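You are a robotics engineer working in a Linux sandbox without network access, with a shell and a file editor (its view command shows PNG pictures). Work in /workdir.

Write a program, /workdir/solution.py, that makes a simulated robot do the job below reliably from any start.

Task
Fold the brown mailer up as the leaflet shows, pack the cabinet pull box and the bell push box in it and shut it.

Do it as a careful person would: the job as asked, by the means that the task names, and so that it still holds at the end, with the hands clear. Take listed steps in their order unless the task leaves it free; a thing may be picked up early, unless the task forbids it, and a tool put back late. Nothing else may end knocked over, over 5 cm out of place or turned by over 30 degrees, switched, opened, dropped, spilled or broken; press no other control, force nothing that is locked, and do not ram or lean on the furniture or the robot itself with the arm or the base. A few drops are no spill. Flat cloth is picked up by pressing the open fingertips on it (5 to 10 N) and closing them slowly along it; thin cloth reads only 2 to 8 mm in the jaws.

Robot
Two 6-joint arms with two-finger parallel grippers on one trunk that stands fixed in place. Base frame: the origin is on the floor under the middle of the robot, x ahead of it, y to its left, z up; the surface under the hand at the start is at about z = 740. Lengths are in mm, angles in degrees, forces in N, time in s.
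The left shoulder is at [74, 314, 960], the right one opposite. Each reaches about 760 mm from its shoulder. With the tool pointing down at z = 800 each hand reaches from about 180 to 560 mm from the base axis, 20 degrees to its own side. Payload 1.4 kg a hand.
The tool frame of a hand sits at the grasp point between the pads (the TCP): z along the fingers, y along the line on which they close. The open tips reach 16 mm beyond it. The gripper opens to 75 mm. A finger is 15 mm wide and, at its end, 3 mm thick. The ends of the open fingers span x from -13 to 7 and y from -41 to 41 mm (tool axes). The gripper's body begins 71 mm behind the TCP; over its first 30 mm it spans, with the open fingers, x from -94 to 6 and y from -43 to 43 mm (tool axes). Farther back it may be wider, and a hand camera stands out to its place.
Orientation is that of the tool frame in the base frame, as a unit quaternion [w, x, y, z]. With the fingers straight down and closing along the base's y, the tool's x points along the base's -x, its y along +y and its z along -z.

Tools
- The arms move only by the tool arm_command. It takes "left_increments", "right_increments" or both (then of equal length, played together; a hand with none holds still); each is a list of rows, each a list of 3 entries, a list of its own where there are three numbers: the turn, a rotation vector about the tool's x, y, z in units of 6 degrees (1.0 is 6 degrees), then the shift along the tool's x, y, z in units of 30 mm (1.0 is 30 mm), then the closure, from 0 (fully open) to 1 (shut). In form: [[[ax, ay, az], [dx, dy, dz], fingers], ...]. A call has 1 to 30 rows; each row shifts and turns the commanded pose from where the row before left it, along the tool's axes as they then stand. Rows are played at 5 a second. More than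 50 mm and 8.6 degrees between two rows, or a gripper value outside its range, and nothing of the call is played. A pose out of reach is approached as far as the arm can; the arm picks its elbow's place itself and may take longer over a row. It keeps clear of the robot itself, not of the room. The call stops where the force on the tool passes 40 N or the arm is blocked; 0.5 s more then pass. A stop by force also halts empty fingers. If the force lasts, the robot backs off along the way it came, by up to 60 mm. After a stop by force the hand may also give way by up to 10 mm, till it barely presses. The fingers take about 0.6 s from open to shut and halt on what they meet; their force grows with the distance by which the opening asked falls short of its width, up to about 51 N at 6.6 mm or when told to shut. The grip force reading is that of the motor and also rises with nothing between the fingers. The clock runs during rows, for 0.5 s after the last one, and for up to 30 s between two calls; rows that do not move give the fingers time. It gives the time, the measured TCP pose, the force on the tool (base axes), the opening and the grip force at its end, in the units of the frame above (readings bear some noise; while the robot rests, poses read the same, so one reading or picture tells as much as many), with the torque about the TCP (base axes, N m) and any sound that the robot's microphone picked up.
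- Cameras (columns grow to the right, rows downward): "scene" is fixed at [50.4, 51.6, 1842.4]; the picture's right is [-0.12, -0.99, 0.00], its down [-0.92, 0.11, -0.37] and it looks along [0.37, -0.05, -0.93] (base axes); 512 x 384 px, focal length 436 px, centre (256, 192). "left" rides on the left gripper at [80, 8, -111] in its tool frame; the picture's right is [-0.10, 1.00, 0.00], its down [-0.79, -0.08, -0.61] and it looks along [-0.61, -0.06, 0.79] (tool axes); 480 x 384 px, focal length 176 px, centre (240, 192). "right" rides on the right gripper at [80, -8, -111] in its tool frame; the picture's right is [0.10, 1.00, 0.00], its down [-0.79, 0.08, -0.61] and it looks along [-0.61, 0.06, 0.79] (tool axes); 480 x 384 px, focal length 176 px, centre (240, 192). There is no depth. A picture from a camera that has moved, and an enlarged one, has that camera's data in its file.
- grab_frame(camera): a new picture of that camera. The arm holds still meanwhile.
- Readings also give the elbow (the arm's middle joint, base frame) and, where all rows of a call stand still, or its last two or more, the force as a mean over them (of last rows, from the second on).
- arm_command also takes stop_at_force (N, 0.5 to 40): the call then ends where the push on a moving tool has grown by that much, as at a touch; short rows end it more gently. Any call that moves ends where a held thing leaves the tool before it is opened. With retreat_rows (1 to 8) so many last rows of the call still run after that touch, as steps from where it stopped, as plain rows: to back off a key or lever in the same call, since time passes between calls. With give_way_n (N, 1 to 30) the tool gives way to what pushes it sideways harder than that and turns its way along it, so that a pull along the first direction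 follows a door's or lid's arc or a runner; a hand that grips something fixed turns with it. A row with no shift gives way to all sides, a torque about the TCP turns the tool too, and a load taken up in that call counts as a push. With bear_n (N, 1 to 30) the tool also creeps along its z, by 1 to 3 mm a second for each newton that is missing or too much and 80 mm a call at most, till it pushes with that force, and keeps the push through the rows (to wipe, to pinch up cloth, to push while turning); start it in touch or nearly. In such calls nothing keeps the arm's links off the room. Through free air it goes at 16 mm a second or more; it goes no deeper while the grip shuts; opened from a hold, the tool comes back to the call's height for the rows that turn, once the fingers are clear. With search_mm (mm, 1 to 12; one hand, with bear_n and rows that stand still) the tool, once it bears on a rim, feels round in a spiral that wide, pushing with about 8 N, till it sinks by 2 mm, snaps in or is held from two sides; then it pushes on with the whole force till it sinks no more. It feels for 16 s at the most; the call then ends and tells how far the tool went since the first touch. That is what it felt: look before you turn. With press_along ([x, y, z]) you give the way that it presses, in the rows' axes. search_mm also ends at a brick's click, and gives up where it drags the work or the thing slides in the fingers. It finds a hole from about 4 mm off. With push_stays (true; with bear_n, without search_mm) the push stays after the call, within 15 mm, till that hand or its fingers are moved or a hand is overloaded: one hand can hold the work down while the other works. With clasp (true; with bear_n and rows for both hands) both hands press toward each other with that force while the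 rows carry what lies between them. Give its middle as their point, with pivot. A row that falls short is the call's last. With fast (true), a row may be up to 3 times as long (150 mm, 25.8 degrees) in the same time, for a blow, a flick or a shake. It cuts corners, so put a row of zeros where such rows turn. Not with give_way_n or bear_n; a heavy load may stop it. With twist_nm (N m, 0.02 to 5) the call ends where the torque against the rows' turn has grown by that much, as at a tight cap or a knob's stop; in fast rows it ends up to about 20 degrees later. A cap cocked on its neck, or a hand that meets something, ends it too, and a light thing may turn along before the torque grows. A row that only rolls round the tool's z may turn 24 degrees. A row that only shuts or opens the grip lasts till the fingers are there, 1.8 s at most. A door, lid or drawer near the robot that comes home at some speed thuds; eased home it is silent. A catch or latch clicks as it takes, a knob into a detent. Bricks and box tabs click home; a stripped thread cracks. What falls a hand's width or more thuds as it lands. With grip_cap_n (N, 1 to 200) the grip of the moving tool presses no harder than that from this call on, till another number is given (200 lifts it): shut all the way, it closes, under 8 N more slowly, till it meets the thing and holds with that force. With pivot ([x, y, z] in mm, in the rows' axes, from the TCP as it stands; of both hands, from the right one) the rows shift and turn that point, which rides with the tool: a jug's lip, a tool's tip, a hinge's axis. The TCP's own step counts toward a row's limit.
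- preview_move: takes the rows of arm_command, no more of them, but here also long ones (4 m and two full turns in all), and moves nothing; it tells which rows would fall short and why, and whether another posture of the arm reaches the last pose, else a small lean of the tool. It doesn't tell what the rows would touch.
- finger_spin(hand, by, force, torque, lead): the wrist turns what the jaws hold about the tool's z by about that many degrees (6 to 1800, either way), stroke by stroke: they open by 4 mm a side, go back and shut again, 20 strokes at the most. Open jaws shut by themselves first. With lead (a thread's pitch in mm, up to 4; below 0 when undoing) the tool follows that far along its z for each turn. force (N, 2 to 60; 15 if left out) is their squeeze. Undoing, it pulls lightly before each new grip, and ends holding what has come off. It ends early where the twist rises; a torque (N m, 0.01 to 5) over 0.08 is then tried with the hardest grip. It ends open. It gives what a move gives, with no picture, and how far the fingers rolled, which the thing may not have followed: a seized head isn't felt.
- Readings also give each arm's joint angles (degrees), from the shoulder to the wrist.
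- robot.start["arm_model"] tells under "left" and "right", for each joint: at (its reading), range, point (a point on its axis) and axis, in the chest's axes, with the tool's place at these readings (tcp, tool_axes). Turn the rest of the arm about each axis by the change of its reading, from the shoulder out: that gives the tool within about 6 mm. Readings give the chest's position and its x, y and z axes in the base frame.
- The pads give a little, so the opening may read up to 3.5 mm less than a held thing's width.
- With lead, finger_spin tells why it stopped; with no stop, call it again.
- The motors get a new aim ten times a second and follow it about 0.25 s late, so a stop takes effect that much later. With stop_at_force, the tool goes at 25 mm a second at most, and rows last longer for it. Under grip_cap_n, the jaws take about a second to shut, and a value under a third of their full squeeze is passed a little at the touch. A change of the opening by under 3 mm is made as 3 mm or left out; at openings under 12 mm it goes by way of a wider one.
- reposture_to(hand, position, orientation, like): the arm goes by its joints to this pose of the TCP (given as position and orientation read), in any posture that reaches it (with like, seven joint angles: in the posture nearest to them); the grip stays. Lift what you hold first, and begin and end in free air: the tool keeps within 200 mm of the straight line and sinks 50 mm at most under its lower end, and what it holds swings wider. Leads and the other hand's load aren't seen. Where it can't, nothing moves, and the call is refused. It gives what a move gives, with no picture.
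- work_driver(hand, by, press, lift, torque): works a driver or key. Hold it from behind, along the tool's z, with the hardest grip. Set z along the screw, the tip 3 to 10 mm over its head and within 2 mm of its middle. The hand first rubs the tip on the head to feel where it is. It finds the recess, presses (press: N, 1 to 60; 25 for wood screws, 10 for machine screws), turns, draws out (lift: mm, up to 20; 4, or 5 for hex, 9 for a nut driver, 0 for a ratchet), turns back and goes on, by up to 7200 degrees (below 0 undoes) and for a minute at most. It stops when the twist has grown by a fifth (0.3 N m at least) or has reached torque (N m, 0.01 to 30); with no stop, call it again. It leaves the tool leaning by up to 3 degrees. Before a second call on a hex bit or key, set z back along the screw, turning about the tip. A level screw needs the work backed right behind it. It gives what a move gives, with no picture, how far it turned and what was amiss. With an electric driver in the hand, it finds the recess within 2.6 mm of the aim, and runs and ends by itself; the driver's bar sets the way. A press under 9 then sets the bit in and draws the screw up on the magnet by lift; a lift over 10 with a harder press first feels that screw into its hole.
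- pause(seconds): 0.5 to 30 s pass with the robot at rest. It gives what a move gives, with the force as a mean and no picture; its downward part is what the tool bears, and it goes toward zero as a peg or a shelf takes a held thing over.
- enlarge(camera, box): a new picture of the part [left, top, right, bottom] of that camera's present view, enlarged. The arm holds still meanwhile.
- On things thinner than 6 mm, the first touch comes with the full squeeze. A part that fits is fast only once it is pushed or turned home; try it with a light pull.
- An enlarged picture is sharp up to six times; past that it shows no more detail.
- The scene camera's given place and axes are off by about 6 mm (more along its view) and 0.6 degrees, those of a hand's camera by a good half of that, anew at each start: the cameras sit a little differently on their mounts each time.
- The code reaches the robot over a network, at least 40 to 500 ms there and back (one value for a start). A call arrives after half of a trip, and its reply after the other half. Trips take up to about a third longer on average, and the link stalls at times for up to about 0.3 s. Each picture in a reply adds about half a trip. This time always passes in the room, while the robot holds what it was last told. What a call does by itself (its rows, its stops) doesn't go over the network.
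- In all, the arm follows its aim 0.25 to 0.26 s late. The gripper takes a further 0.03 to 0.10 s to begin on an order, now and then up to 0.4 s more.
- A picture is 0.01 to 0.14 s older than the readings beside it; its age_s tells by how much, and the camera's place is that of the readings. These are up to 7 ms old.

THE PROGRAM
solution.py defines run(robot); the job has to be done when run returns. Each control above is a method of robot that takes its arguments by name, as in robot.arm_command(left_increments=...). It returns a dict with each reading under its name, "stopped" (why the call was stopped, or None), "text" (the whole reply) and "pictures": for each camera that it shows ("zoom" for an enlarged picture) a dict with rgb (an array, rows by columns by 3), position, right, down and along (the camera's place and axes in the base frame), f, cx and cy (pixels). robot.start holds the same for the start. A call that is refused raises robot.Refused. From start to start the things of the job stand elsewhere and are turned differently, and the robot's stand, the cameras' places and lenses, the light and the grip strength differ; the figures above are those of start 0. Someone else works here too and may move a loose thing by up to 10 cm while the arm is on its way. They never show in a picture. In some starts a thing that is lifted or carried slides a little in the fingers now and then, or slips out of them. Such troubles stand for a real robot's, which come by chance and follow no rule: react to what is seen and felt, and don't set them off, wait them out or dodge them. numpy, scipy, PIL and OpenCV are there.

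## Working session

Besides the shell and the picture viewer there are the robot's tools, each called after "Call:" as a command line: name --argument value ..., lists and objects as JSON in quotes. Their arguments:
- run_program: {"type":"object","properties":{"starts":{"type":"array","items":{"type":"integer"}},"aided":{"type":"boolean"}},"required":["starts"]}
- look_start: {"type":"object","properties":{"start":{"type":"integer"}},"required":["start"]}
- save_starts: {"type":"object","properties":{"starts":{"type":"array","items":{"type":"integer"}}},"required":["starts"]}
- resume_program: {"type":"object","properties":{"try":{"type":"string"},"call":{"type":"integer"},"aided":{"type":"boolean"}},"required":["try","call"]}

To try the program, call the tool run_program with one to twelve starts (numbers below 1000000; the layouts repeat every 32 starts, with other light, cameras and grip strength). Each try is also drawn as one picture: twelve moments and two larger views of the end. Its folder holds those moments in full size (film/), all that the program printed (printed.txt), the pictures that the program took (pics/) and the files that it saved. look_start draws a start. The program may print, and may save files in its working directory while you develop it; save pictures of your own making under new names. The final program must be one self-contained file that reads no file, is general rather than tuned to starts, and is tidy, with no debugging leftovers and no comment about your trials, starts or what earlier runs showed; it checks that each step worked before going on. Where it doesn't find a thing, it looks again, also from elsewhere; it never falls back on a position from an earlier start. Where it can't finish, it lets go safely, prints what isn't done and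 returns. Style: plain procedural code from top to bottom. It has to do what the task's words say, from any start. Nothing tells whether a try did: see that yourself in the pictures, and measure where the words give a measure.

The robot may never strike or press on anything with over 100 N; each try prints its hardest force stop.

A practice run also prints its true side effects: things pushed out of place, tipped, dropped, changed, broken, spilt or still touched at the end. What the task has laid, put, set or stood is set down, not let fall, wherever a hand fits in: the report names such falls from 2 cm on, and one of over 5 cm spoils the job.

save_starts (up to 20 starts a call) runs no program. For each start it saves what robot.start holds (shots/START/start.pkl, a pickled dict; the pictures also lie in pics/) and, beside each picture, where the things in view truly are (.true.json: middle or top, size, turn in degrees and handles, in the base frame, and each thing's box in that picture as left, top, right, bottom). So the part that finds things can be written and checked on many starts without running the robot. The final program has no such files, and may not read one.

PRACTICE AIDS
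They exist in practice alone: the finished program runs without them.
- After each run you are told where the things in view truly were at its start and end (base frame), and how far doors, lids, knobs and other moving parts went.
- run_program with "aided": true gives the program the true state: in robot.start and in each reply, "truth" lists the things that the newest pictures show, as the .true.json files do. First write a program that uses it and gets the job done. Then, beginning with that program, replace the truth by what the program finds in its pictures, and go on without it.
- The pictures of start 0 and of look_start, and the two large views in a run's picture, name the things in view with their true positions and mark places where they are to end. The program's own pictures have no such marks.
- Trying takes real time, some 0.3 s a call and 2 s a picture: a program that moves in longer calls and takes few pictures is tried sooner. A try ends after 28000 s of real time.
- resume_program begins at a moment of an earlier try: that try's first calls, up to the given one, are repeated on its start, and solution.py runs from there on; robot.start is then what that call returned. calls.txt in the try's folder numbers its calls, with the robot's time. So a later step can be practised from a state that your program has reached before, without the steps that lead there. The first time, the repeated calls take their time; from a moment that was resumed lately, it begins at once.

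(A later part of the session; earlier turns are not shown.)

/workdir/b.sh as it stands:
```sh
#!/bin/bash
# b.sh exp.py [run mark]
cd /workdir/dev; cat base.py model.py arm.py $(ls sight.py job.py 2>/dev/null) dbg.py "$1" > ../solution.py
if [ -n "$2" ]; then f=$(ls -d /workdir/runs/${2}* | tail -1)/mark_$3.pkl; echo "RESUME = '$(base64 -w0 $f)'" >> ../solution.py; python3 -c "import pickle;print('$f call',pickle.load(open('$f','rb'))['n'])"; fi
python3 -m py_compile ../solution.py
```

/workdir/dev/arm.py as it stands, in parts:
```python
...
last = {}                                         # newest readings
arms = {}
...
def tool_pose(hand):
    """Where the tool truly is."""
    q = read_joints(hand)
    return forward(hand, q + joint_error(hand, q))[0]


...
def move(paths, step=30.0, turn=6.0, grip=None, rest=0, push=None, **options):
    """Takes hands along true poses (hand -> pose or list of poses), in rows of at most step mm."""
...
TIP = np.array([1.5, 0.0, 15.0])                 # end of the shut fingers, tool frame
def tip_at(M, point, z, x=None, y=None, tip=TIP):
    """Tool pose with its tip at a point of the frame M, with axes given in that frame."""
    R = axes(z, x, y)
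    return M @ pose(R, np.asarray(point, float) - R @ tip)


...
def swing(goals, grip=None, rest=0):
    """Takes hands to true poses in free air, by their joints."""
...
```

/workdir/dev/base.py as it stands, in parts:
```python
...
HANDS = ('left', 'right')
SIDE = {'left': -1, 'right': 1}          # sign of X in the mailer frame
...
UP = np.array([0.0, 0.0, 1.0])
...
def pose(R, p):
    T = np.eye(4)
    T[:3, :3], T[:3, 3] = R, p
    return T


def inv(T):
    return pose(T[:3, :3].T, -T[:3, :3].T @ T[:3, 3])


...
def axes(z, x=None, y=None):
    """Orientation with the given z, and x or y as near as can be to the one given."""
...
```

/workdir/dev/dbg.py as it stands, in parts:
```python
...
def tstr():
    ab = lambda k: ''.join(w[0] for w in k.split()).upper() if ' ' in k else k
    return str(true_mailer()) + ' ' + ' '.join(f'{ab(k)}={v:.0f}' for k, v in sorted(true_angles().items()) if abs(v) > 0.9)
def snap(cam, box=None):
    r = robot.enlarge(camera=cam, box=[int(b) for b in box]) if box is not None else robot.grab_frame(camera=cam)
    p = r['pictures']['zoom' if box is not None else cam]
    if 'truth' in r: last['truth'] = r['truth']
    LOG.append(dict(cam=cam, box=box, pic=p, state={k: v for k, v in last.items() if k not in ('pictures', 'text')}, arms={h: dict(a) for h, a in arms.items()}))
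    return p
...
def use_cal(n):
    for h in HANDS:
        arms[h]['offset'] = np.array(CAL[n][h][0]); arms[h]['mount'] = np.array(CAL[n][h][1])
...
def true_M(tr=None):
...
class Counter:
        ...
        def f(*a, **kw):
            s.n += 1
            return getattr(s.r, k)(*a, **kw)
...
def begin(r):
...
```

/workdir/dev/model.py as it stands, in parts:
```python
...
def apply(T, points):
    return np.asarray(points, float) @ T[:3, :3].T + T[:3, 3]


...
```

```bash
cd /workdir
cat > dev/e14.py <<'E'
def run(r):
    begin(r); use_cal(27)
    down=axes([0,0,-1],x=[-1,0,0]); h='right'
    swing({k:pose(down,[250,-SIDE[k]*400,950]) for k in HANDS}); snap('scene')
    for tag,z,grip,tip,F,at in (('shut vert',[0,0,-1],1,TIP,10,(40,0)),('shut tilt y',[0,.5,-1],1,[-4,0,15],10,(40,0)),('shut tilt -y',[0,-.2,-1],1,[7,0,15],10,(40,0)),('shut tilt x',[-.4,0,-1],1,TIP,10,(40,0)),('open vert',[0,0,-1],.3,TIP,10,(40,0)),('light',[0,0,-1],1,TIP,4,(40,0)),('heavy',[0,0,-1],1,TIP,20,(40,0)),('outer',[0,0,-1],1,TIP,10,(135,0))):
        M=true_M(); P=lambda d,zz: tip_at(M,[at[0]+d,at[1],zz],z,x=[0,-1,0],tip=tip)
        arms[h]['grip']=grip; arms[h]['tip']=tip
        swing({h:P(0,25)}); move({h:P(0,1.5)},step=8); move({h:P(0,1.5)},push={h:-F*UP})
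        out=[]
        for d in (-35,-70,-20,30,0):
            if not out: t0=apply(inv(M)@tool_pose(h),tip)
            move({h:P(d,1.5)},step=7); t=apply(inv(M)@tool_pose(h),tip)-t0; m=apply(inv(M)@true_M(),[*at,0])-[*at,0]; f=M[:3,:3].T@last[h+'_ft_force']
            out.append('%d:%.0f/%.0f F%.0f,%.0f'%(d,t[0],m[0],f[0],f[2]))
        print(tag,' | '.join(out),tstr())
        move({h:P(0,1.5)},push={h:0*UP}); move({h:P(0,30)})
E
./b.sh e14.py && python3 dry.py 27 | grep '!!\|reach\|dry\|Error'
```

```text
  !! call 22 arms,plate,jl,jr [305.  52.  19.   2.]  [33. 78. 28. 86. 83. 25.]
out of reach right [411.  14. 756.] 11 [37. 95.  2. 88. 84. 32.]
  !! call 25 arms,plate,jl,jr [319.  26.  19.  -9.]  [37. 87. 27. 73. 86. 29.]
out of reach right [408.  49. 756.] 18 [40. 81. 27. 78. 83. 35.]
  !! call 26 arms,plate,jl,jr [287.  26.  19.  -8.]  [40. 84. 27. 76. 85. 32.]
  !! call 27 arms,plate,jl,jr [299.  26.  19.  -9.]  [35. 90. 18. 82. 87. 27.]
out of reach right [416. -51. 756.] 206 [ 31. 118.   2.  88.  85.  25.]
  !! call 28 arms,plate,jl,jr [339. -10.  19.   2.]  [ 30. 109.  28.  66.  87.  22.]Traceback (most recent call last):
  File "/workdir/dry.py", line 46, in <module>
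    r=Robot(); G['run'](r); print('dry ok, t=',r.s['t'])
               ~~~~~~~~^^^
  File "/workdir/solution.py", line 472, in run
    move({h:P(d,1.5)},step=7); t=apply(inv(M)@tool_pose(h),tip)-t0; m=apply(inv(M)@true_M(),[*at,0])-[*at,0]; f=M[:3,:3].T@last[h+'_ft_force']
    ~~~~^^^^^^^^^^^^^^^^^^^^^
  File "/workdir/solution.py", line 311, in move
    return send(rows, **options)
  File "/workdir/solution.py", line 268, in send
    reply = robot.arm_command(**{h + '_increments': r[i:i + 30] for h, r in rows.items()}, **options)
  File "/workdir/solution.py", line 447, in f
    return getattr(s.r, k)(*a, **kw)
           ~~~~~~~~~~~~~~~^^^^^^^^^^
  File "/workdir/dry.py", line 34, in arm_command
    assert np.linalg.norm(a)*6<=8.6 and np.linalg.norm(d)*30<=50 and 0<=f<=1,(a,d,f)
           ^^^^^^^^^^^^^^^^^^^^^^^^^^^^^^^^^^^^^^^^^^^^^^^^^^^^^^^^^^^^^^^^^
AssertionError: ([0.885147114564433, 2.3186065044011834, 0.18910800414557624], [2.4172990143718343, -1.4831523911310172, 5.218638070245728], 1.0)
```

Call:
run_program --starts '[27]' --aided true

```text
start 27: the program crashed; ended at 47 s after 29 calls; force stops 0; side effects: return mailer is still touched; picture: runs/026_start27/film.png
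truly, at the start (base frame, mm): brown mailer middle [400.0, 18.0, 741.0], turned -85.0 degrees; cabinet pull box middle [483.0, 303.0, 750.0], turned 154.0 degrees; brown mailer inside top [404.0, 18.0, 743.0], turned -85.0 degrees; bell push box middle [556.0, -218.0, 750.0], turned -144.0 degrees; brown mailer left inner wall middle [384.0, 223.0, 741.0], turned to 0.0 degrees (shut 90.0, open 0.0); brown mailer right inner wall middle [417.0, -186.0, 741.0], turned to 0.0 degrees (shut 90.0, open 0.0); brown mailer left wall top middle [387.0, 186.0, 741.0], turned to 0.0 degrees (shut 90.0, open 0.0); brown mailer right wall top middle [414.0, -150.0, 741.0], turned to 0.0 degrees (shut 90.0, open 0.0); leaflet middle [755.0, -404.0, 873.0], turned -91.0 degrees; brown mailer left outer wall middle [390.0, 150.0, 741.0], turned to 0.0 degrees (shut 90.0, open 0.0); brown mailer right front ear middle [317.0, -112.0, 741.0], turned to -0.0 degrees (shut 90.0, open 0.0)
truly, at the end (base frame, mm): brown mailer middle [409.0, 36.0, 741.0], turned -85.0 degrees; cabinet pull box middle [483.0, 303.0, 750.0], turned 154.0 degrees; brown mailer inside top [413.0, 37.0, 743.0], turned -85.0 degrees; bell push box middle [556.0, -218.0, 750.0], turned -144.0 degrees; brown mailer right outer wall middle [420.0, -95.0, 742.0], turned to 0.0 degrees (shut 90.0, open 0.0); brown mailer back wall middle [503.0, 45.0, 741.0], turned to 0.0 degrees (shut 90.0, open 0.0); brown mailer front wall middle [314.0, 28.0, 742.0], turned to 0.0 degrees (shut 90.0, open 0.0); brown mailer right back ear middle [513.0, -77.0, 742.0], turned to 0.0 degrees (shut 90.0, open 0.0); brown mailer right front ear middle [326.0, -94.0, 742.0], turned to 0.0 degrees (shut 90.0, open 0.0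); brown mailer right wall top middle [423.0, -132.0, 742.0], turned to 0.0 degrees (shut 90.0, open 0.0); brown mailer right inner wall middle [427.0, -168.0, 742.0], turned to -0.0 degrees (shut 90.0, open 0.0); brown mailer left outer wall middle [397.0, 168.0, 742.0], turned to 0.0 degrees (shut 90.0, open 0.0); brown mailer left back ear middle [491.0, 167.0, 742.0], turned to 0.0 degrees (shut 90.0, open 0.0); brown mailer lid middle [596.0, 53.0, 741.0], turned to -0.0 degrees (shut 90.0, open 0.0); brown mailer left front ear middle [304.0, 150.0, 742.0], turned to 0.0 degrees (shut 90.0, open 0.0); brown mailer right lid wing middle [607.0, -58.0, 742.0], turned to 0.0 degrees (shut 90.0, open 0.0)
truly, parts that move: brown mailer left inner wall turns from 90 (shut) to 0 (open) degrees: 0 at the start, 0 to 0 on the way, 0 at the end; brown mailer right inner wall turns from 90 (shut) to 0 (open) degrees: 0 at the start, 0 to 0 on the way, -0 at the end; brown mailer left wall top turns from 90 (shut) to 0 (open) degrees: 0 at the start, 0 to 0 on the way, 0 at the end; brown mailer right wall top turns from 90 (shut) to 0 (open) degrees: 0 at the start, 0 to 0 on the way, 0 at the end; brown mailer left outer wall turns from 90 (shut) to 0 (open) degrees: 0 at the start, 0 to 0 on the way, 0 at the end; brown mailer right front ear turns from 90 (shut) to 0 (open) degrees: -0 at the start, -0 to -0 on the way, 0 at the end; brown mailer left front ear turns from 90 (shut) to 0 (open) degrees: -0 at the start, -0 to -0 on the way, 0 at the end; brown mailer right outer wall turns from 90 (shut) to 0 (open) degrees: 0 at the start, 0 to 0 on the way, 0 at the end
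shut vert -35:-5/-0 F7,12 | -70:-26/-18 F9,10 | -20:-21/-20 F-5,10 | 30:5/2 F-7,8 | 0:3/4 F4,10 407,15,741,-85,0 
shut tilt y -35:-3/-0 F8,16 | -70:-14/-8 F10,16 | -20:-11/-10 F-2,13 | 30:-1/-6 F-6,8 | 0:-4/-4 F3,14 407,19,741,-85,0 
out of reach right [418.  15. 756.] 20 [37. 81. 27. 79. 84. 31.]
out of reach right [414.  50. 756.] 27 [40. 92.  4. 88. 84. 34.]
out of reach right [419.   0. 756.] 12 [35. 90.  8. 88. 84. 29.]
out of reach right [424. -49. 756.] 210 [ 30. 118.   2.  88.  85.  24.]
Traceback (most recent call last):
  File "solution.py", line 472, in run
    move({h:P(d,1.5)},step=7); t=apply(inv(M)@tool_pose(h),tip)-t0; m=apply(inv(M)@true_M(),[*at,0])-[*at,0]; f=M[:3,:3].T@last[h+'_ft_force']
    ~~~~^^^^^^^^^^^^^^^^^^^^^
  File "solution.py", line 311, in move
    return send(rows, **options)
  File "solution.py", line 268, in send
    reply = robot.arm_command(**{h + '_increments': r[i:i + 30] for h, r in rows.items()}, **options)
  File "solution.py", line 447, in f
    return getattr(s.r, k)(*a, **kw)
           ~~~~~~~~~~~~~~~^^^^^^^^^^
Refused: row 4 steps farther than a row can; nothing moved
```

```bash
cd /workdir; ls; ls dev
```

```text
__pycache__
b.sh
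dev
dry.py
film.py
p.sh
pics
rect.py
runs
sheet.py
shots
solution.py
start0
t.py
tab.py
arm.py
base.py
cal11.pkl
cal15.pkl
cal2.py
cal27.pkl
calstudy.py
check.py
dbg.py
e1.py
e10.py
e11.py
e12.py
e13.py
e14.py
e2.py
e3.py
e4.py
e5.py
e6.py
e7.py
e8.py
e9.py
flatfit.py
fric.py
lib.py
model.py
motion.py
```

```bash
cd /workdir; cat dev/base.py dev/model.py dev/arm.py dev/dbg.py; cat b.sh
```

```text
import numpy as np
import cv2
from scipy.ndimage import map_coordinates
from scipy.optimize import least_squares
from scipy.spatial.transform import Rotation

HANDS = ('left', 'right')
SIDE = {'left': -1, 'right': 1}          # sign of X in the mailer frame
OTHER = {'left': 'right', 'right': 'left'}
UP = np.array([0.0, 0.0, 1.0])


# ---------------------------------------------------------------- geometry
def unit(v):
    v = np.asarray(v, float)
    return v / np.linalg.norm(v)


def pose(R, p):
    T = np.eye(4)
    T[:3, :3], T[:3, 3] = R, p
    return T


def inv(T):
    return pose(T[:3, :3].T, -T[:3, :3].T @ T[:3, 3])


def rot(axis, degrees):
    x, y, z = unit(axis)
    K = np.array([[0, -z, y], [z, 0, -x], [-y, x, 0]])
    a = np.radians(degrees)
    return np.eye(3) + np.sin(a) * K + (1 - np.cos(a)) * K @ K


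def rotvec(R):
    return np.degrees(Rotation.from_matrix(R).as_rotvec())


def twist(d):
    """Pose from a shift (mm) and a rotation vector (degrees)."""
    return pose(Rotation.from_rotvec(np.radians(d[3:])).as_matrix(), d[:3])


def shifted(T, v):
    return pose(T[:3, :3], T[:3, 3] + v)


def axes(z, x=None, y=None):
    """Orientation with the given z, and x or y as near as can be to the one given."""
    z = unit(z)
    if x is not None:
        y = np.cross(z, x)
    x = unit(np.cross(y, z))
    return np.column_stack([x, np.cross(z, x), z])


def between(A, B, s):
    turn = Rotation.from_rotvec(np.radians(rotvec(A[:3, :3].T @ B[:3, :3])) * s).as_matrix()
    return pose(A[:3, :3] @ turn, A[:3, 3] + s * (B[:3, 3] - A[:3, 3]))


def apart(A, B):
    return np.linalg.norm(B[:3, 3] - A[:3, 3]), np.linalg.norm(rotvec(A[:3, :3].T @ B[:3, :3]))

# ---------------------------------------------------------------- the mailer's shape
# Mailer frame: origin in the middle of the floor (mid thickness), X along its length,
# Y toward the lid, Z up.  Outlines are given for the flat blank.
CARD = 3.0
HALF_X, HALF_Y, WALL = 98.2, 61.5, 66.8


def mirrored(points, sx=1, sy=1):
    return [(sx * x, sy * y) for x, y in points]


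def make_panels():
    """name -> (parent, point on the hinge, hinge axis, outline); positive angles fold up."""
    ear = [(94.9, 64.2), (148, 64.6), (151.6, 68), (151.6, 110), (126.7, 123.8), (94.9, 125.8)]
    wing = [(87.1, 130.2), (100, 133.5), (113, 141), (129, 158), (144.2, 181.3), (144.2, 220.2), (87.1, 240.5)]
    corner = [(59.1 + 23 * np.cos(a), 284.8 + 23 * np.sin(a)) for a in np.radians([0, 22, 45, 68, 90])]
    notch = [(10.5 * np.cos(a), -127.7 + 10.5 * np.sin(a)) for a in np.radians([180, 135, 90, 45, 0])]
    flap = [(82.1, 247.6)] + corner
    panels = {
        'floor': (None, (0, 0), (1, 0), [(-HALF_X, -HALF_Y), (HALF_X, -HALF_Y), (HALF_X, HALF_Y), (-HALF_X, HALF_Y)]),
        'front': ('floor', (0, -HALF_Y), (-1, 0), [(-94.9, -127.7)] + notch + [(94.9, -127.7), (94.9, -HALF_Y), (-94.9, -HALF_Y)]),
        'back': ('floor', (0, HALF_Y), (1, 0), [(-94.9, HALF_Y), (94.9, HALF_Y), (94.9, 128.3), (-94.9, 128.3)]),
        'lid': ('back', (0, 128.3), (1, 0), [(-87.1, 128.3), (87.1, 128.3), (87.1, 247.6), (-87.1, 247.6)]),
        'flap': ('lid', (0, 247.6), (1, 0), flap + mirrored(flap, -1)[::-1]),
    }
    for side, s in (('left', -1), ('right', 1)):
        for name, parent, x, outline in (
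                ('front ear', 'front', 94.9, mirrored(ear, 1, -1)[::-1]),
                ('back ear', 'back', 94.9, ear),
                ('wing', 'lid', 87.1, wing),
                ('outer', 'floor', HALF_X, [(HALF_X, -62.3), (165.2, -62.3), (165.2, 62.3), (HALF_X, 62.3)]),
                ('top', side + ' outer', 165.2, [(165.2, -59), (172, -58.7), (172, 58.7), (165.2, 59)]),
                ('inner', side + ' top', 172, [(172, -58.7), (235.8, -55.5), (235.8, 55.5), (172, 58.7)])):
            panels[side + ' ' + name] = (parent, (s * x, 0), (0, -s), mirrored(outline, s)[::s])
    return {k: (p, np.array([*at, 0.0]), np.array([*ax, 0.0]), np.array(o, float)) for k, (p, at, ax, o) in panels.items()}


PANELS = make_panels()
HINGES = [k for k in PANELS if k != 'floor']
SLOTS = [np.array([(x - 2.4, y - 12.8), (x - 2.4, y + 12.8), (x + 2.4, y + 12.8), (x + 2.4, y - 12.8)])
         for x in (-91.2, 91.2) for y in (-32.1, 32.1)]


def panel_frames(angles):
    """Pose of each panel in the mailer frame; it maps flat coordinates to folded ones."""
    frames = {'floor': np.eye(4)}
    for name in HINGES:
        parent, at, axis, _ = PANELS[name]
        R = rot(axis, angles.get(name, 0.0))
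        frames[name] = frames[parent] @ pose(R, at - R @ at)
    return frames


def inside(outline, xy):
    x, y = xy[..., 0, None], xy[..., 1, None]
    a, b = outline, np.roll(outline, -1, 0)
    crosses = (a[:, 1] > y) != (b[:, 1] > y)
    at = a[:, 0] + (y - a[:, 1]) * (b[:, 0] - a[:, 0]) / (b[:, 1] - a[:, 1] + 1e-12)
    return (crosses & (x < at)).sum(-1) % 2 == 1


def make_rim(spacing=5.0):
    """Points along all cut edges: panel number, flat place, outward normal."""
    names = list(PANELS)
    rim = []
    for k, name in enumerate(names):
        for outline in [PANELS[name][3]] + (SLOTS if name == 'floor' else []):
            for a, b in zip(outline, np.roll(outline, -1, 0)):
                length = np.linalg.norm(b - a)
                if length < 7:
                    continue
                n = max(1, int(length / spacing))
                t = (b - a) / length
                for s in (np.arange(n) + 0.5) / n:
                    rim.append([k, *(a + s * (b - a)), 0, t[1], -t[0], 0])
    rim = np.array(rim)
    covered = lambda d: np.any([inside(PANELS[n][3], rim[:, 1:3] + d * rim[:, 4:6]) for n in names], 0)
    in_slot = np.any([inside(s, rim[:, 1:3] + 0.5 * rim[:, 4:6]) for s in SLOTS], 0)
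    keep = ~covered(0.5) | in_slot
    return rim[keep, 0].astype(int), rim[keep, 1:4], rim[keep, 4:7], (covered(4.0) & ~in_slot)[keep]


RIM_PANEL, RIM_AT, RIM_OUT, RIM_SLIT = make_rim()


def camera_pose(pic):
    R = np.column_stack([pic['right'], pic['down'], pic['along']])
    return pose(Rotation.from_matrix(R).as_matrix(), pic['position'])


def apply(T, points):
    return np.asarray(points, float) @ T[:3, :3].T + T[:3, 3]


def to_pixels(pic, q):
    """Camera coordinates -> array column and row."""
    return q[..., :2] / np.maximum(q[..., 2:], 1.0) * pic['f'] + [pic['cx'] - 0.5, pic['cy'] - 0.5]


# ---------------------------------------------------------------- arms
JOINTS = [0, 1, 3, 4, 5, 6]                       # the third listed joint is a dummy
LAG = np.array([0.3, 1.0, 0.8, 0.65, 0.7, 0.6])   # degrees by which friction keeps a joint behind
STIFF = np.radians([80, 80, 80, 10, 10, 10]) * 1000   # N mm per degree
BACKLASH = np.array([0, 0, 0, 0.24, 0.17, 0.15])
robot = None
last = {}                                         # newest readings
arms = {}


def forward(hand, q):
    """Tool pose, joint axes and joint points for the joint angles q."""
    arm = arms[hand]
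    T, ax, pt = np.eye(4), [], []
    for a, p, turn in zip(arm['axis'], arm['point'], q - arm['at']):
        ax.append(T[:3, :3] @ a)
        pt.append(T[:3, :3] @ p + T[:3, 3])
        R = rot(a, turn)
        T = T @ pose(R, p - R @ p)
    return T @ arm['tool'], np.array(ax), np.array(pt)


def inverse(hand, T, q, limits=True):
    """Joint angles near q for the tool pose T, and by how much (mm) they miss it."""
    q = np.array(q, float)
    low, high = arms[hand]['range'].T
    for _ in range(40):
        P, ax, pt = forward(hand, q)
        e = np.r_[T[:3, 3] - P[:3, 3], 2.6 * rotvec(T[:3, :3] @ P[:3, :3].T)]
        if np.linalg.norm(e) < 0.02:
            break
        J = np.vstack([np.cross(ax, P[:3, 3] - pt).T, 149 * ax.T])
        step = np.degrees(np.linalg.solve(J.T @ J + 20 * np.eye(6), J.T @ e))
        q += step * min(1, 25 / np.abs(step).max())
        if limits:
            q = np.clip(q, low, high)
    return q, np.linalg.norm(e)


def read_pose(hand):
    w, x, y, z = last[hand + '_orientation']
    return pose(Rotation.from_quat([x, y, z, w]).as_matrix(), last[hand + '_position'])


def read_joints(hand):
    return inverse(hand, read_pose(hand), np.array(last[hand + '_joint angles'])[JOINTS], False)[0]


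def joint_error(hand, q, offset=None):
    """True minus read joint angles: the zero offsets, and the play taken up by the hand's weight."""
    T, ax, pt = forward(hand, q)
    weight = np.cross(T[:3, :3] @ [-35, 0, -90] + T[:3, 3] - pt, [0, 0, -0.007])
    play = BACKLASH * np.tanh((weight * ax).sum(1) / 0.1)
    return (arms[hand]['offset'] if offset is None else offset) + play


def tool_pose(hand):
    """Where the tool truly is."""
    q = read_joints(hand)
    return forward(hand, q + joint_error(hand, q))[0]


def connect(the_robot):
    global robot
    robot = the_robot
    last.update(robot.start)
    chest = np.array(last['chest position'])
    for hand in HANDS:
        m = robot.start['arm_model'][hand]
        arms[hand] = {k: np.array(m[k], float)[JOINTS] for k in ('axis', 'point', 'at', 'range')}
        arm = arms[hand]
        arm['axis'] /= np.linalg.norm(arm['axis'], axis=1, keepdims=True)
        arm['point'] += chest
        arm['tool'] = pose(Rotation.from_matrix(np.array(m['tool_axes']).T).as_matrix(), m['tcp'] + chest)
        arm.update(offset=np.zeros(6), mount=np.zeros(6), grip=0.0, trim=np.zeros(6), way=np.zeros(6),
                   lean=np.zeros(6), push=np.zeros(3), tip=TIP)
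        arm['sent'] = read_pose(hand)
        arm['q'] = read_joints(hand)


def aim(hand):
    """The true pose that the hand was last sent to."""
    q = arms[hand]['q']
    return forward(hand, q + joint_error(hand, q))[0]


def row_to(hand, q):
    """The row that takes the hand to the read joint angles q, leading each joint by its friction."""
    arm = arms[hand]
    T, ax, pt = forward(hand, q)
    lean = np.cross(ax, apply(T, arm['tip']) - pt) @ arm['push'] / STIFF
    arm['way'] = np.clip(arm['way'] + (q + lean - arm['q'] - arm['lean']) / 0.25, -1, 1)
    arm.update(q=q, lean=lean)
    T = forward(hand, q + lean + LAG * arm['way'] + arm['trim'])[0]
    D = inv(arm['sent']) @ T
    arm['sent'] = T
    return [(rotvec(D[:3, :3]) / 6).tolist(), (D[:3, 3] / 30).tolist(), float(arm['grip'])]


def send(rows, **options):
    """Plays the rows; false where the robot stopped or could not follow them."""
    count = len(next(iter(rows.values())))
    for i in range(0, count, 30):
        reply = robot.arm_command(**{h + '_increments': r[i:i + 30] for h, r in rows.items()}, **options)
        last.update(reply)
        remarks(reply)
        if reply['stopped'] or 'out of reach' in reply['text']:
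            for hand in rows:
                relax(hand)
            return False
    return True


def relax(hand):
    """Makes the place where the hand is its commanded one."""
    T = read_pose(hand)
    arms[hand].update(sent=T, q=read_joints(hand), trim=np.zeros(6), way=np.zeros(6), lean=np.zeros(6), push=np.zeros(3))
    try:
        last.update(robot.reposture_to(hand=hand, position=last[hand + '_position'], orientation=last[hand + '_orientation']))
    except robot.Refused as why:
        print('  >> relax', why)


def move(paths, step=30.0, turn=6.0, grip=None, rest=0, push=None, **options):
    """Takes hands along true poses (hand -> pose or list of poses), in rows of at most step mm."""
    paths = {h: [p] if isinstance(p, np.ndarray) else list(p) for h, p in paths.items()}
    rows = {h: [] for h in paths}
    now = {h: aim(h) for h in paths}
    if grip is not None:
        for h in paths:
            arms[h]['grip'] = grip
    for goals in zip(*paths.values()):
        gaps = np.array([apart(now[h], T) for h, T in zip(paths, goals)]).max(0)
        more = {h: (push or {}).get(h, arms[h]['push']) - arms[h]['push'] for h in paths}
        n = max(1, int(np.ceil(max(gaps[0] / step, gaps[1] / turn, max(map(np.linalg.norm, more.values())) / 3))))
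        for h, T in zip(paths, goals):
            for k in range(1, n + 1):
                arms[h]['push'] = arms[h]['push'] + more[h] / n
                error = joint_error(h, arms[h]['q'])
                q, miss = inverse(h, between(now[h], T, k / n), arms[h]['q'] + error)
                if miss > 2 and k == n:
                    print('out of reach', h, T[:3, 3].round(), round(miss), q.round())
                rows[h].append(row_to(h, q - joint_error(h, q - error)))
            now[h] = T
    for h in paths:
        rows[h] += [row_to(h, arms[h]['q']) for _ in range(rest)]
    return send(rows, **options)


def settle(*hands, within=1.0, tries=4):
    """Trims the command till the hands have truly got to where they were sent."""
    for _ in range(tries):
        rows = {}
        for hand in hands:
            arm = arms[hand]
            if apart(aim(hand), tool_pose(hand))[0] > within:
                miss = arm['q'] - read_joints(hand)
                off = np.abs(miss) > 0.12
                back = off & (np.sign(miss) * arm['way'] < 0.9)
                arm['way'] = np.where(off, np.sign(miss), arm['way'])
                arm['trim'] = np.clip(arm['trim'] + np.where(off & ~back, miss, 0), -1.5, 1.5)
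                rows[hand] = [row_to(hand, arm['q']) for _ in range(2)]
        if not rows:
            break
        send(rows)


TIP = np.array([1.5, 0.0, 15.0])                 # end of the shut fingers, tool frame


def tip_at(M, point, z, x=None, y=None, tip=TIP):
    """Tool pose with its tip at a point of the frame M, with axes given in that frame."""
    R = axes(z, x, y)
    return M @ pose(R, np.asarray(point, float) - R @ tip)


def posture(hand, T):
    """Joint angles for the tool pose T from the arm's nominal measures, and the degrees left to the nearest limit."""
    s = SIDE[hand]
    wrist = T[:3, :3] @ [-44.3, 0, -166] + T[:3, 3] - [60, -300 * s, 960]
    yaw = np.degrees(np.arctan2(wrist[1], wrist[0]))
    R = rot(UP, -yaw) @ T[:3, :3]
    pitch = np.degrees(np.arctan2(R[0, 2], R[2, 2]))
    pitch += 360 * (pitch < -60)
    out = np.hypot(*wrist[:2]) - 20 - 74 * np.sin(np.radians(pitch))
    up = wrist[2] - 74 * np.cos(np.radians(pitch))
    span = np.hypot(out, up)
    bend = np.arccos(np.clip((span ** 2 - 264 ** 2 - 252.3 ** 2) / (2 * 264 * 252.3), -1, 1))
    shoulder = np.degrees(np.arctan2(out, up) - np.arctan2(252.3 * np.sin(bend), 264 + 252.3 * np.cos(bend)))
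    elbow = np.degrees(bend) + 13.76
    q = np.array([s * yaw, shoulder, elbow, pitch - shoulder - elbow,
                  90 - s * np.degrees(np.arcsin(R[1, 2])), s * np.degrees(np.arctan2(R[1, 0], R[1, 1]))])
    low, high = arms[hand]['range'].T
    return q, min((q - low).min(), (high - q).min(), (512 - span) / 2)


def swing(goals, grip=None, rest=0):
    """Takes hands to true poses in free air, by their joints."""
    ends = {}
    for hand, T in goals.items():
        q = inverse(hand, T, posture(hand, T)[0])[0]
        ends[hand] = (arms[hand]['q'], q - joint_error(hand, q))
        if grip is not None:
            arms[hand]['grip'] = grip
    n = 1
    for hand, (a, b) in ends.items():
        poses = [forward(hand, a + s * (b - a))[0] for s in np.linspace(0, 1, 9)]
        gaps = np.array([apart(A, B) for A, B in zip(poses, poses[1:])]).max(0) * 8
        n = max(n, int(np.ceil(max(gaps[0] / 32, gaps[1] / 5.5))))
    shares = list(np.arange(1, n + 1) / n) + [1] * rest
    return send({hand: [row_to(hand, a + s * (b - a)) for s in shares] for hand, (a, b) in ends.items()})


# ---------------------------------------------------------------- development aids
import pickle
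np.set_printoptions(precision=1, suppress=True, linewidth=200)
LOG = []
KEY = {'wall top': 'top', 'outer wall': 'outer', 'inner wall': 'inner', 'lid wing': 'wing', 'front wall': 'front', 'back wall': 'back', 'tuck flap': 'flap'}
def short(n):
    n = n.replace('brown mailer ', '')
    for a, b in KEY.items(): n = n.replace(a, b)
    return n
def true_angles(tr=None):
    import collections
    return collections.defaultdict(float, {short(t['name']): t['now'] for t in (tr or last.get('truth') or []) if 'now' in t})
def true_mailer(tr=None):
    m = [t for t in (tr or last.get('truth') or []) if t['name'] == 'brown mailer']
    return '%d,%d,%d,%d,%d' % (*m[0]['centre'], m[0]['yaw'], m[0]['tilt']) if m else ''
def tstr():
    ab = lambda k: ''.join(w[0] for w in k.split()).upper() if ' ' in k else k
    return str(true_mailer()) + ' ' + ' '.join(f'{ab(k)}={v:.0f}' for k, v in sorted(true_angles().items()) if abs(v) > 0.9)
def snap(cam, box=None):
    r = robot.enlarge(camera=cam, box=[int(b) for b in box]) if box is not None else robot.grab_frame(camera=cam)
    p = r['pictures']['zoom' if box is not None else cam]
    if 'truth' in r: last['truth'] = r['truth']
    LOG.append(dict(cam=cam, box=box, pic=p, state={k: v for k, v in last.items() if k not in ('pictures', 'text')}, arms={h: dict(a) for h, a in arms.items()}))
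    return p
def save():
    pickle.dump(dict(log=LOG, start=robot.start), open('log.pkl', 'wb'))
def show(h, tag='', M=None, tip=(1.5, 0, 15)):
    T = tool_pose(h); A = aim(h); Mi = inv(M) if M is not None else np.eye(4)
    want = apply(Mi @ A, tip); tip = apply(Mi @ T, tip)
    print(f"{tag} {h[0]} tip={tip} err={tip - want} F={np.array(last[h + '_ft_force'])} g={last[h + '_finger_gap']:.0f} {tstr()}")
CAL = {11: {'left': ([0.09, -0.19, 0.83, -2.05, -0.25, -0.52], [1.57, -2.47, 4.52, 0.07, 0.19, 0.09]),
            'right': ([-0.27, -0.35, 0.76, -0.64, -0.58, -0.74], [2.95, 3.29, -3.96, -0.2, 0.03, -0.13])},
       27: {'left': ([-1.3, -0.75, 1.56, -0.6, -2.22, 2.16], [-1.8, -0.34, -2.0, 0.06, -0.17, -0.08]), 'right': ([0.29, -1.32, 2.26, -2.45, 0.24, 3.28], [-1.18, 0.82, -0.14, 0.45, -0.08, 0.06])}}
def use_cal(n):
    for h in HANDS:
        arms[h]['offset'] = np.array(CAL[n][h][0]); arms[h]['mount'] = np.array(CAL[n][h][1])
FLATC = {'front': (0, -94.7), 'back': (0, 95.2), 'lid': (0, 188.2), 'flap': (0, 278)}
for _s, _k in (('left', -1), ('right', 1)):
    FLATC.update({_s + ' ' + n: (_k * x, y) for n, x, y in (('front ear', 122.5, -93.7), ('back ear', 122.5, 93.7), ('outer', 132, 0), ('top', 168.9, 0), ('inner', 205.1, 0), ('wing', 112, 189))})
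KNOWN = {}
def true_M(tr=None):
    tr = tr or last['truth']; KNOWN.update(true_angles(tr)); F = panel_frames(KNOWN)
    m = [t for t in tr if t['name'] == 'brown mailer'][0]
    A = [[0, 0, 0]]; B = [m['centre']]
    for t in tr:
        n = short(t['name'])
        if n in FLATC:
            A.append(apply(F[n], [*FLATC[n], 0])); B.append(t['centre'])
    A = np.array(A, float); B = np.array(B, float)
    f = lambda x: np.r_[(apply(pose(rot(UP, x[2]), [x[0], x[1], 741.5]), A) - B)[:, :2].ravel(), (x[2] - m['yaw']) * 1.0]
    x = least_squares(f, [*m['centre'][:2], m['yaw']], loss='soft_l1').x
    return pose(rot(UP, x[2]), [x[0], x[1], 741.5])

def remarks(reply):
    for line in reply['text'].split('\n'):
        if not line.startswith(('t:', 'left_', 'right_', 'chest', 'truth', 'stops so far')) and 'joints allow' not in line and line.strip():
            print('  >>', line[:300])
def preview(h, T):
    D = inv(arms[h]['sent']) @ T
    r = robot.preview_move(**{h + '_increments': [[(rotvec(D[:3, :3]) / 6).tolist(), (D[:3, 3] / 30).tolist(), 0.0]]})
    return r['text']

RESUME = None
class Counter:
    """Counts the calls, so that a checkpoint knows its call number."""
    def __init__(s, r, n=0): s.r = r; s.n = n; s.start = r.start; s.Refused = getattr(r, 'Refused', Exception); s.dry = hasattr(r, 'T') and isinstance(r.T, dict)
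    def __getattr__(s, k):
        def f(*a, **kw):
            s.n += 1
            return getattr(s.r, k)(*a, **kw)
        return f
def mark(name, **extra):
    pickle.dump(dict(n=robot.n, arms=arms, last={k: v for k, v in last.items() if k != 'pictures'}, known=dict(KNOWN), extra=extra, world=globals().get('world')), open(f'mark_{name}.pkl', 'wb'))
    print(f'[{name} call {robot.n} t={last["t"]:.0f}]', tstr())
def begin(r):
    global robot
    if RESUME is None:
        connect(Counter(r)); return None
    import base64
    S = pickle.loads(base64.b64decode(RESUME)); robot = Counter(r, S['n']); arms.update(S['arms']); last.update(S['last']); KNOWN.update(S['known'])
    if S['world'] is not None: world.update(S['world'])
    if robot.dry: r.resume(S)
    return S
#!/bin/bash
# b.sh exp.py [run mark]
cd /workdir/dev; cat base.py model.py arm.py $(ls sight.py job.py 2>/dev/null) dbg.py "$1" > ../solution.py
if [ -n "$2" ]; then f=$(ls -d /workdir/runs/${2}* | tail -1)/mark_$3.pkl; echo "RESUME = '$(base64 -w0 $f)'" >> ../solution.py; python3 -c "import pickle;print('$f call',pickle.load(open('$f','rb'))['n'])"; fi
python3 -m py_compile ../solution.py
```

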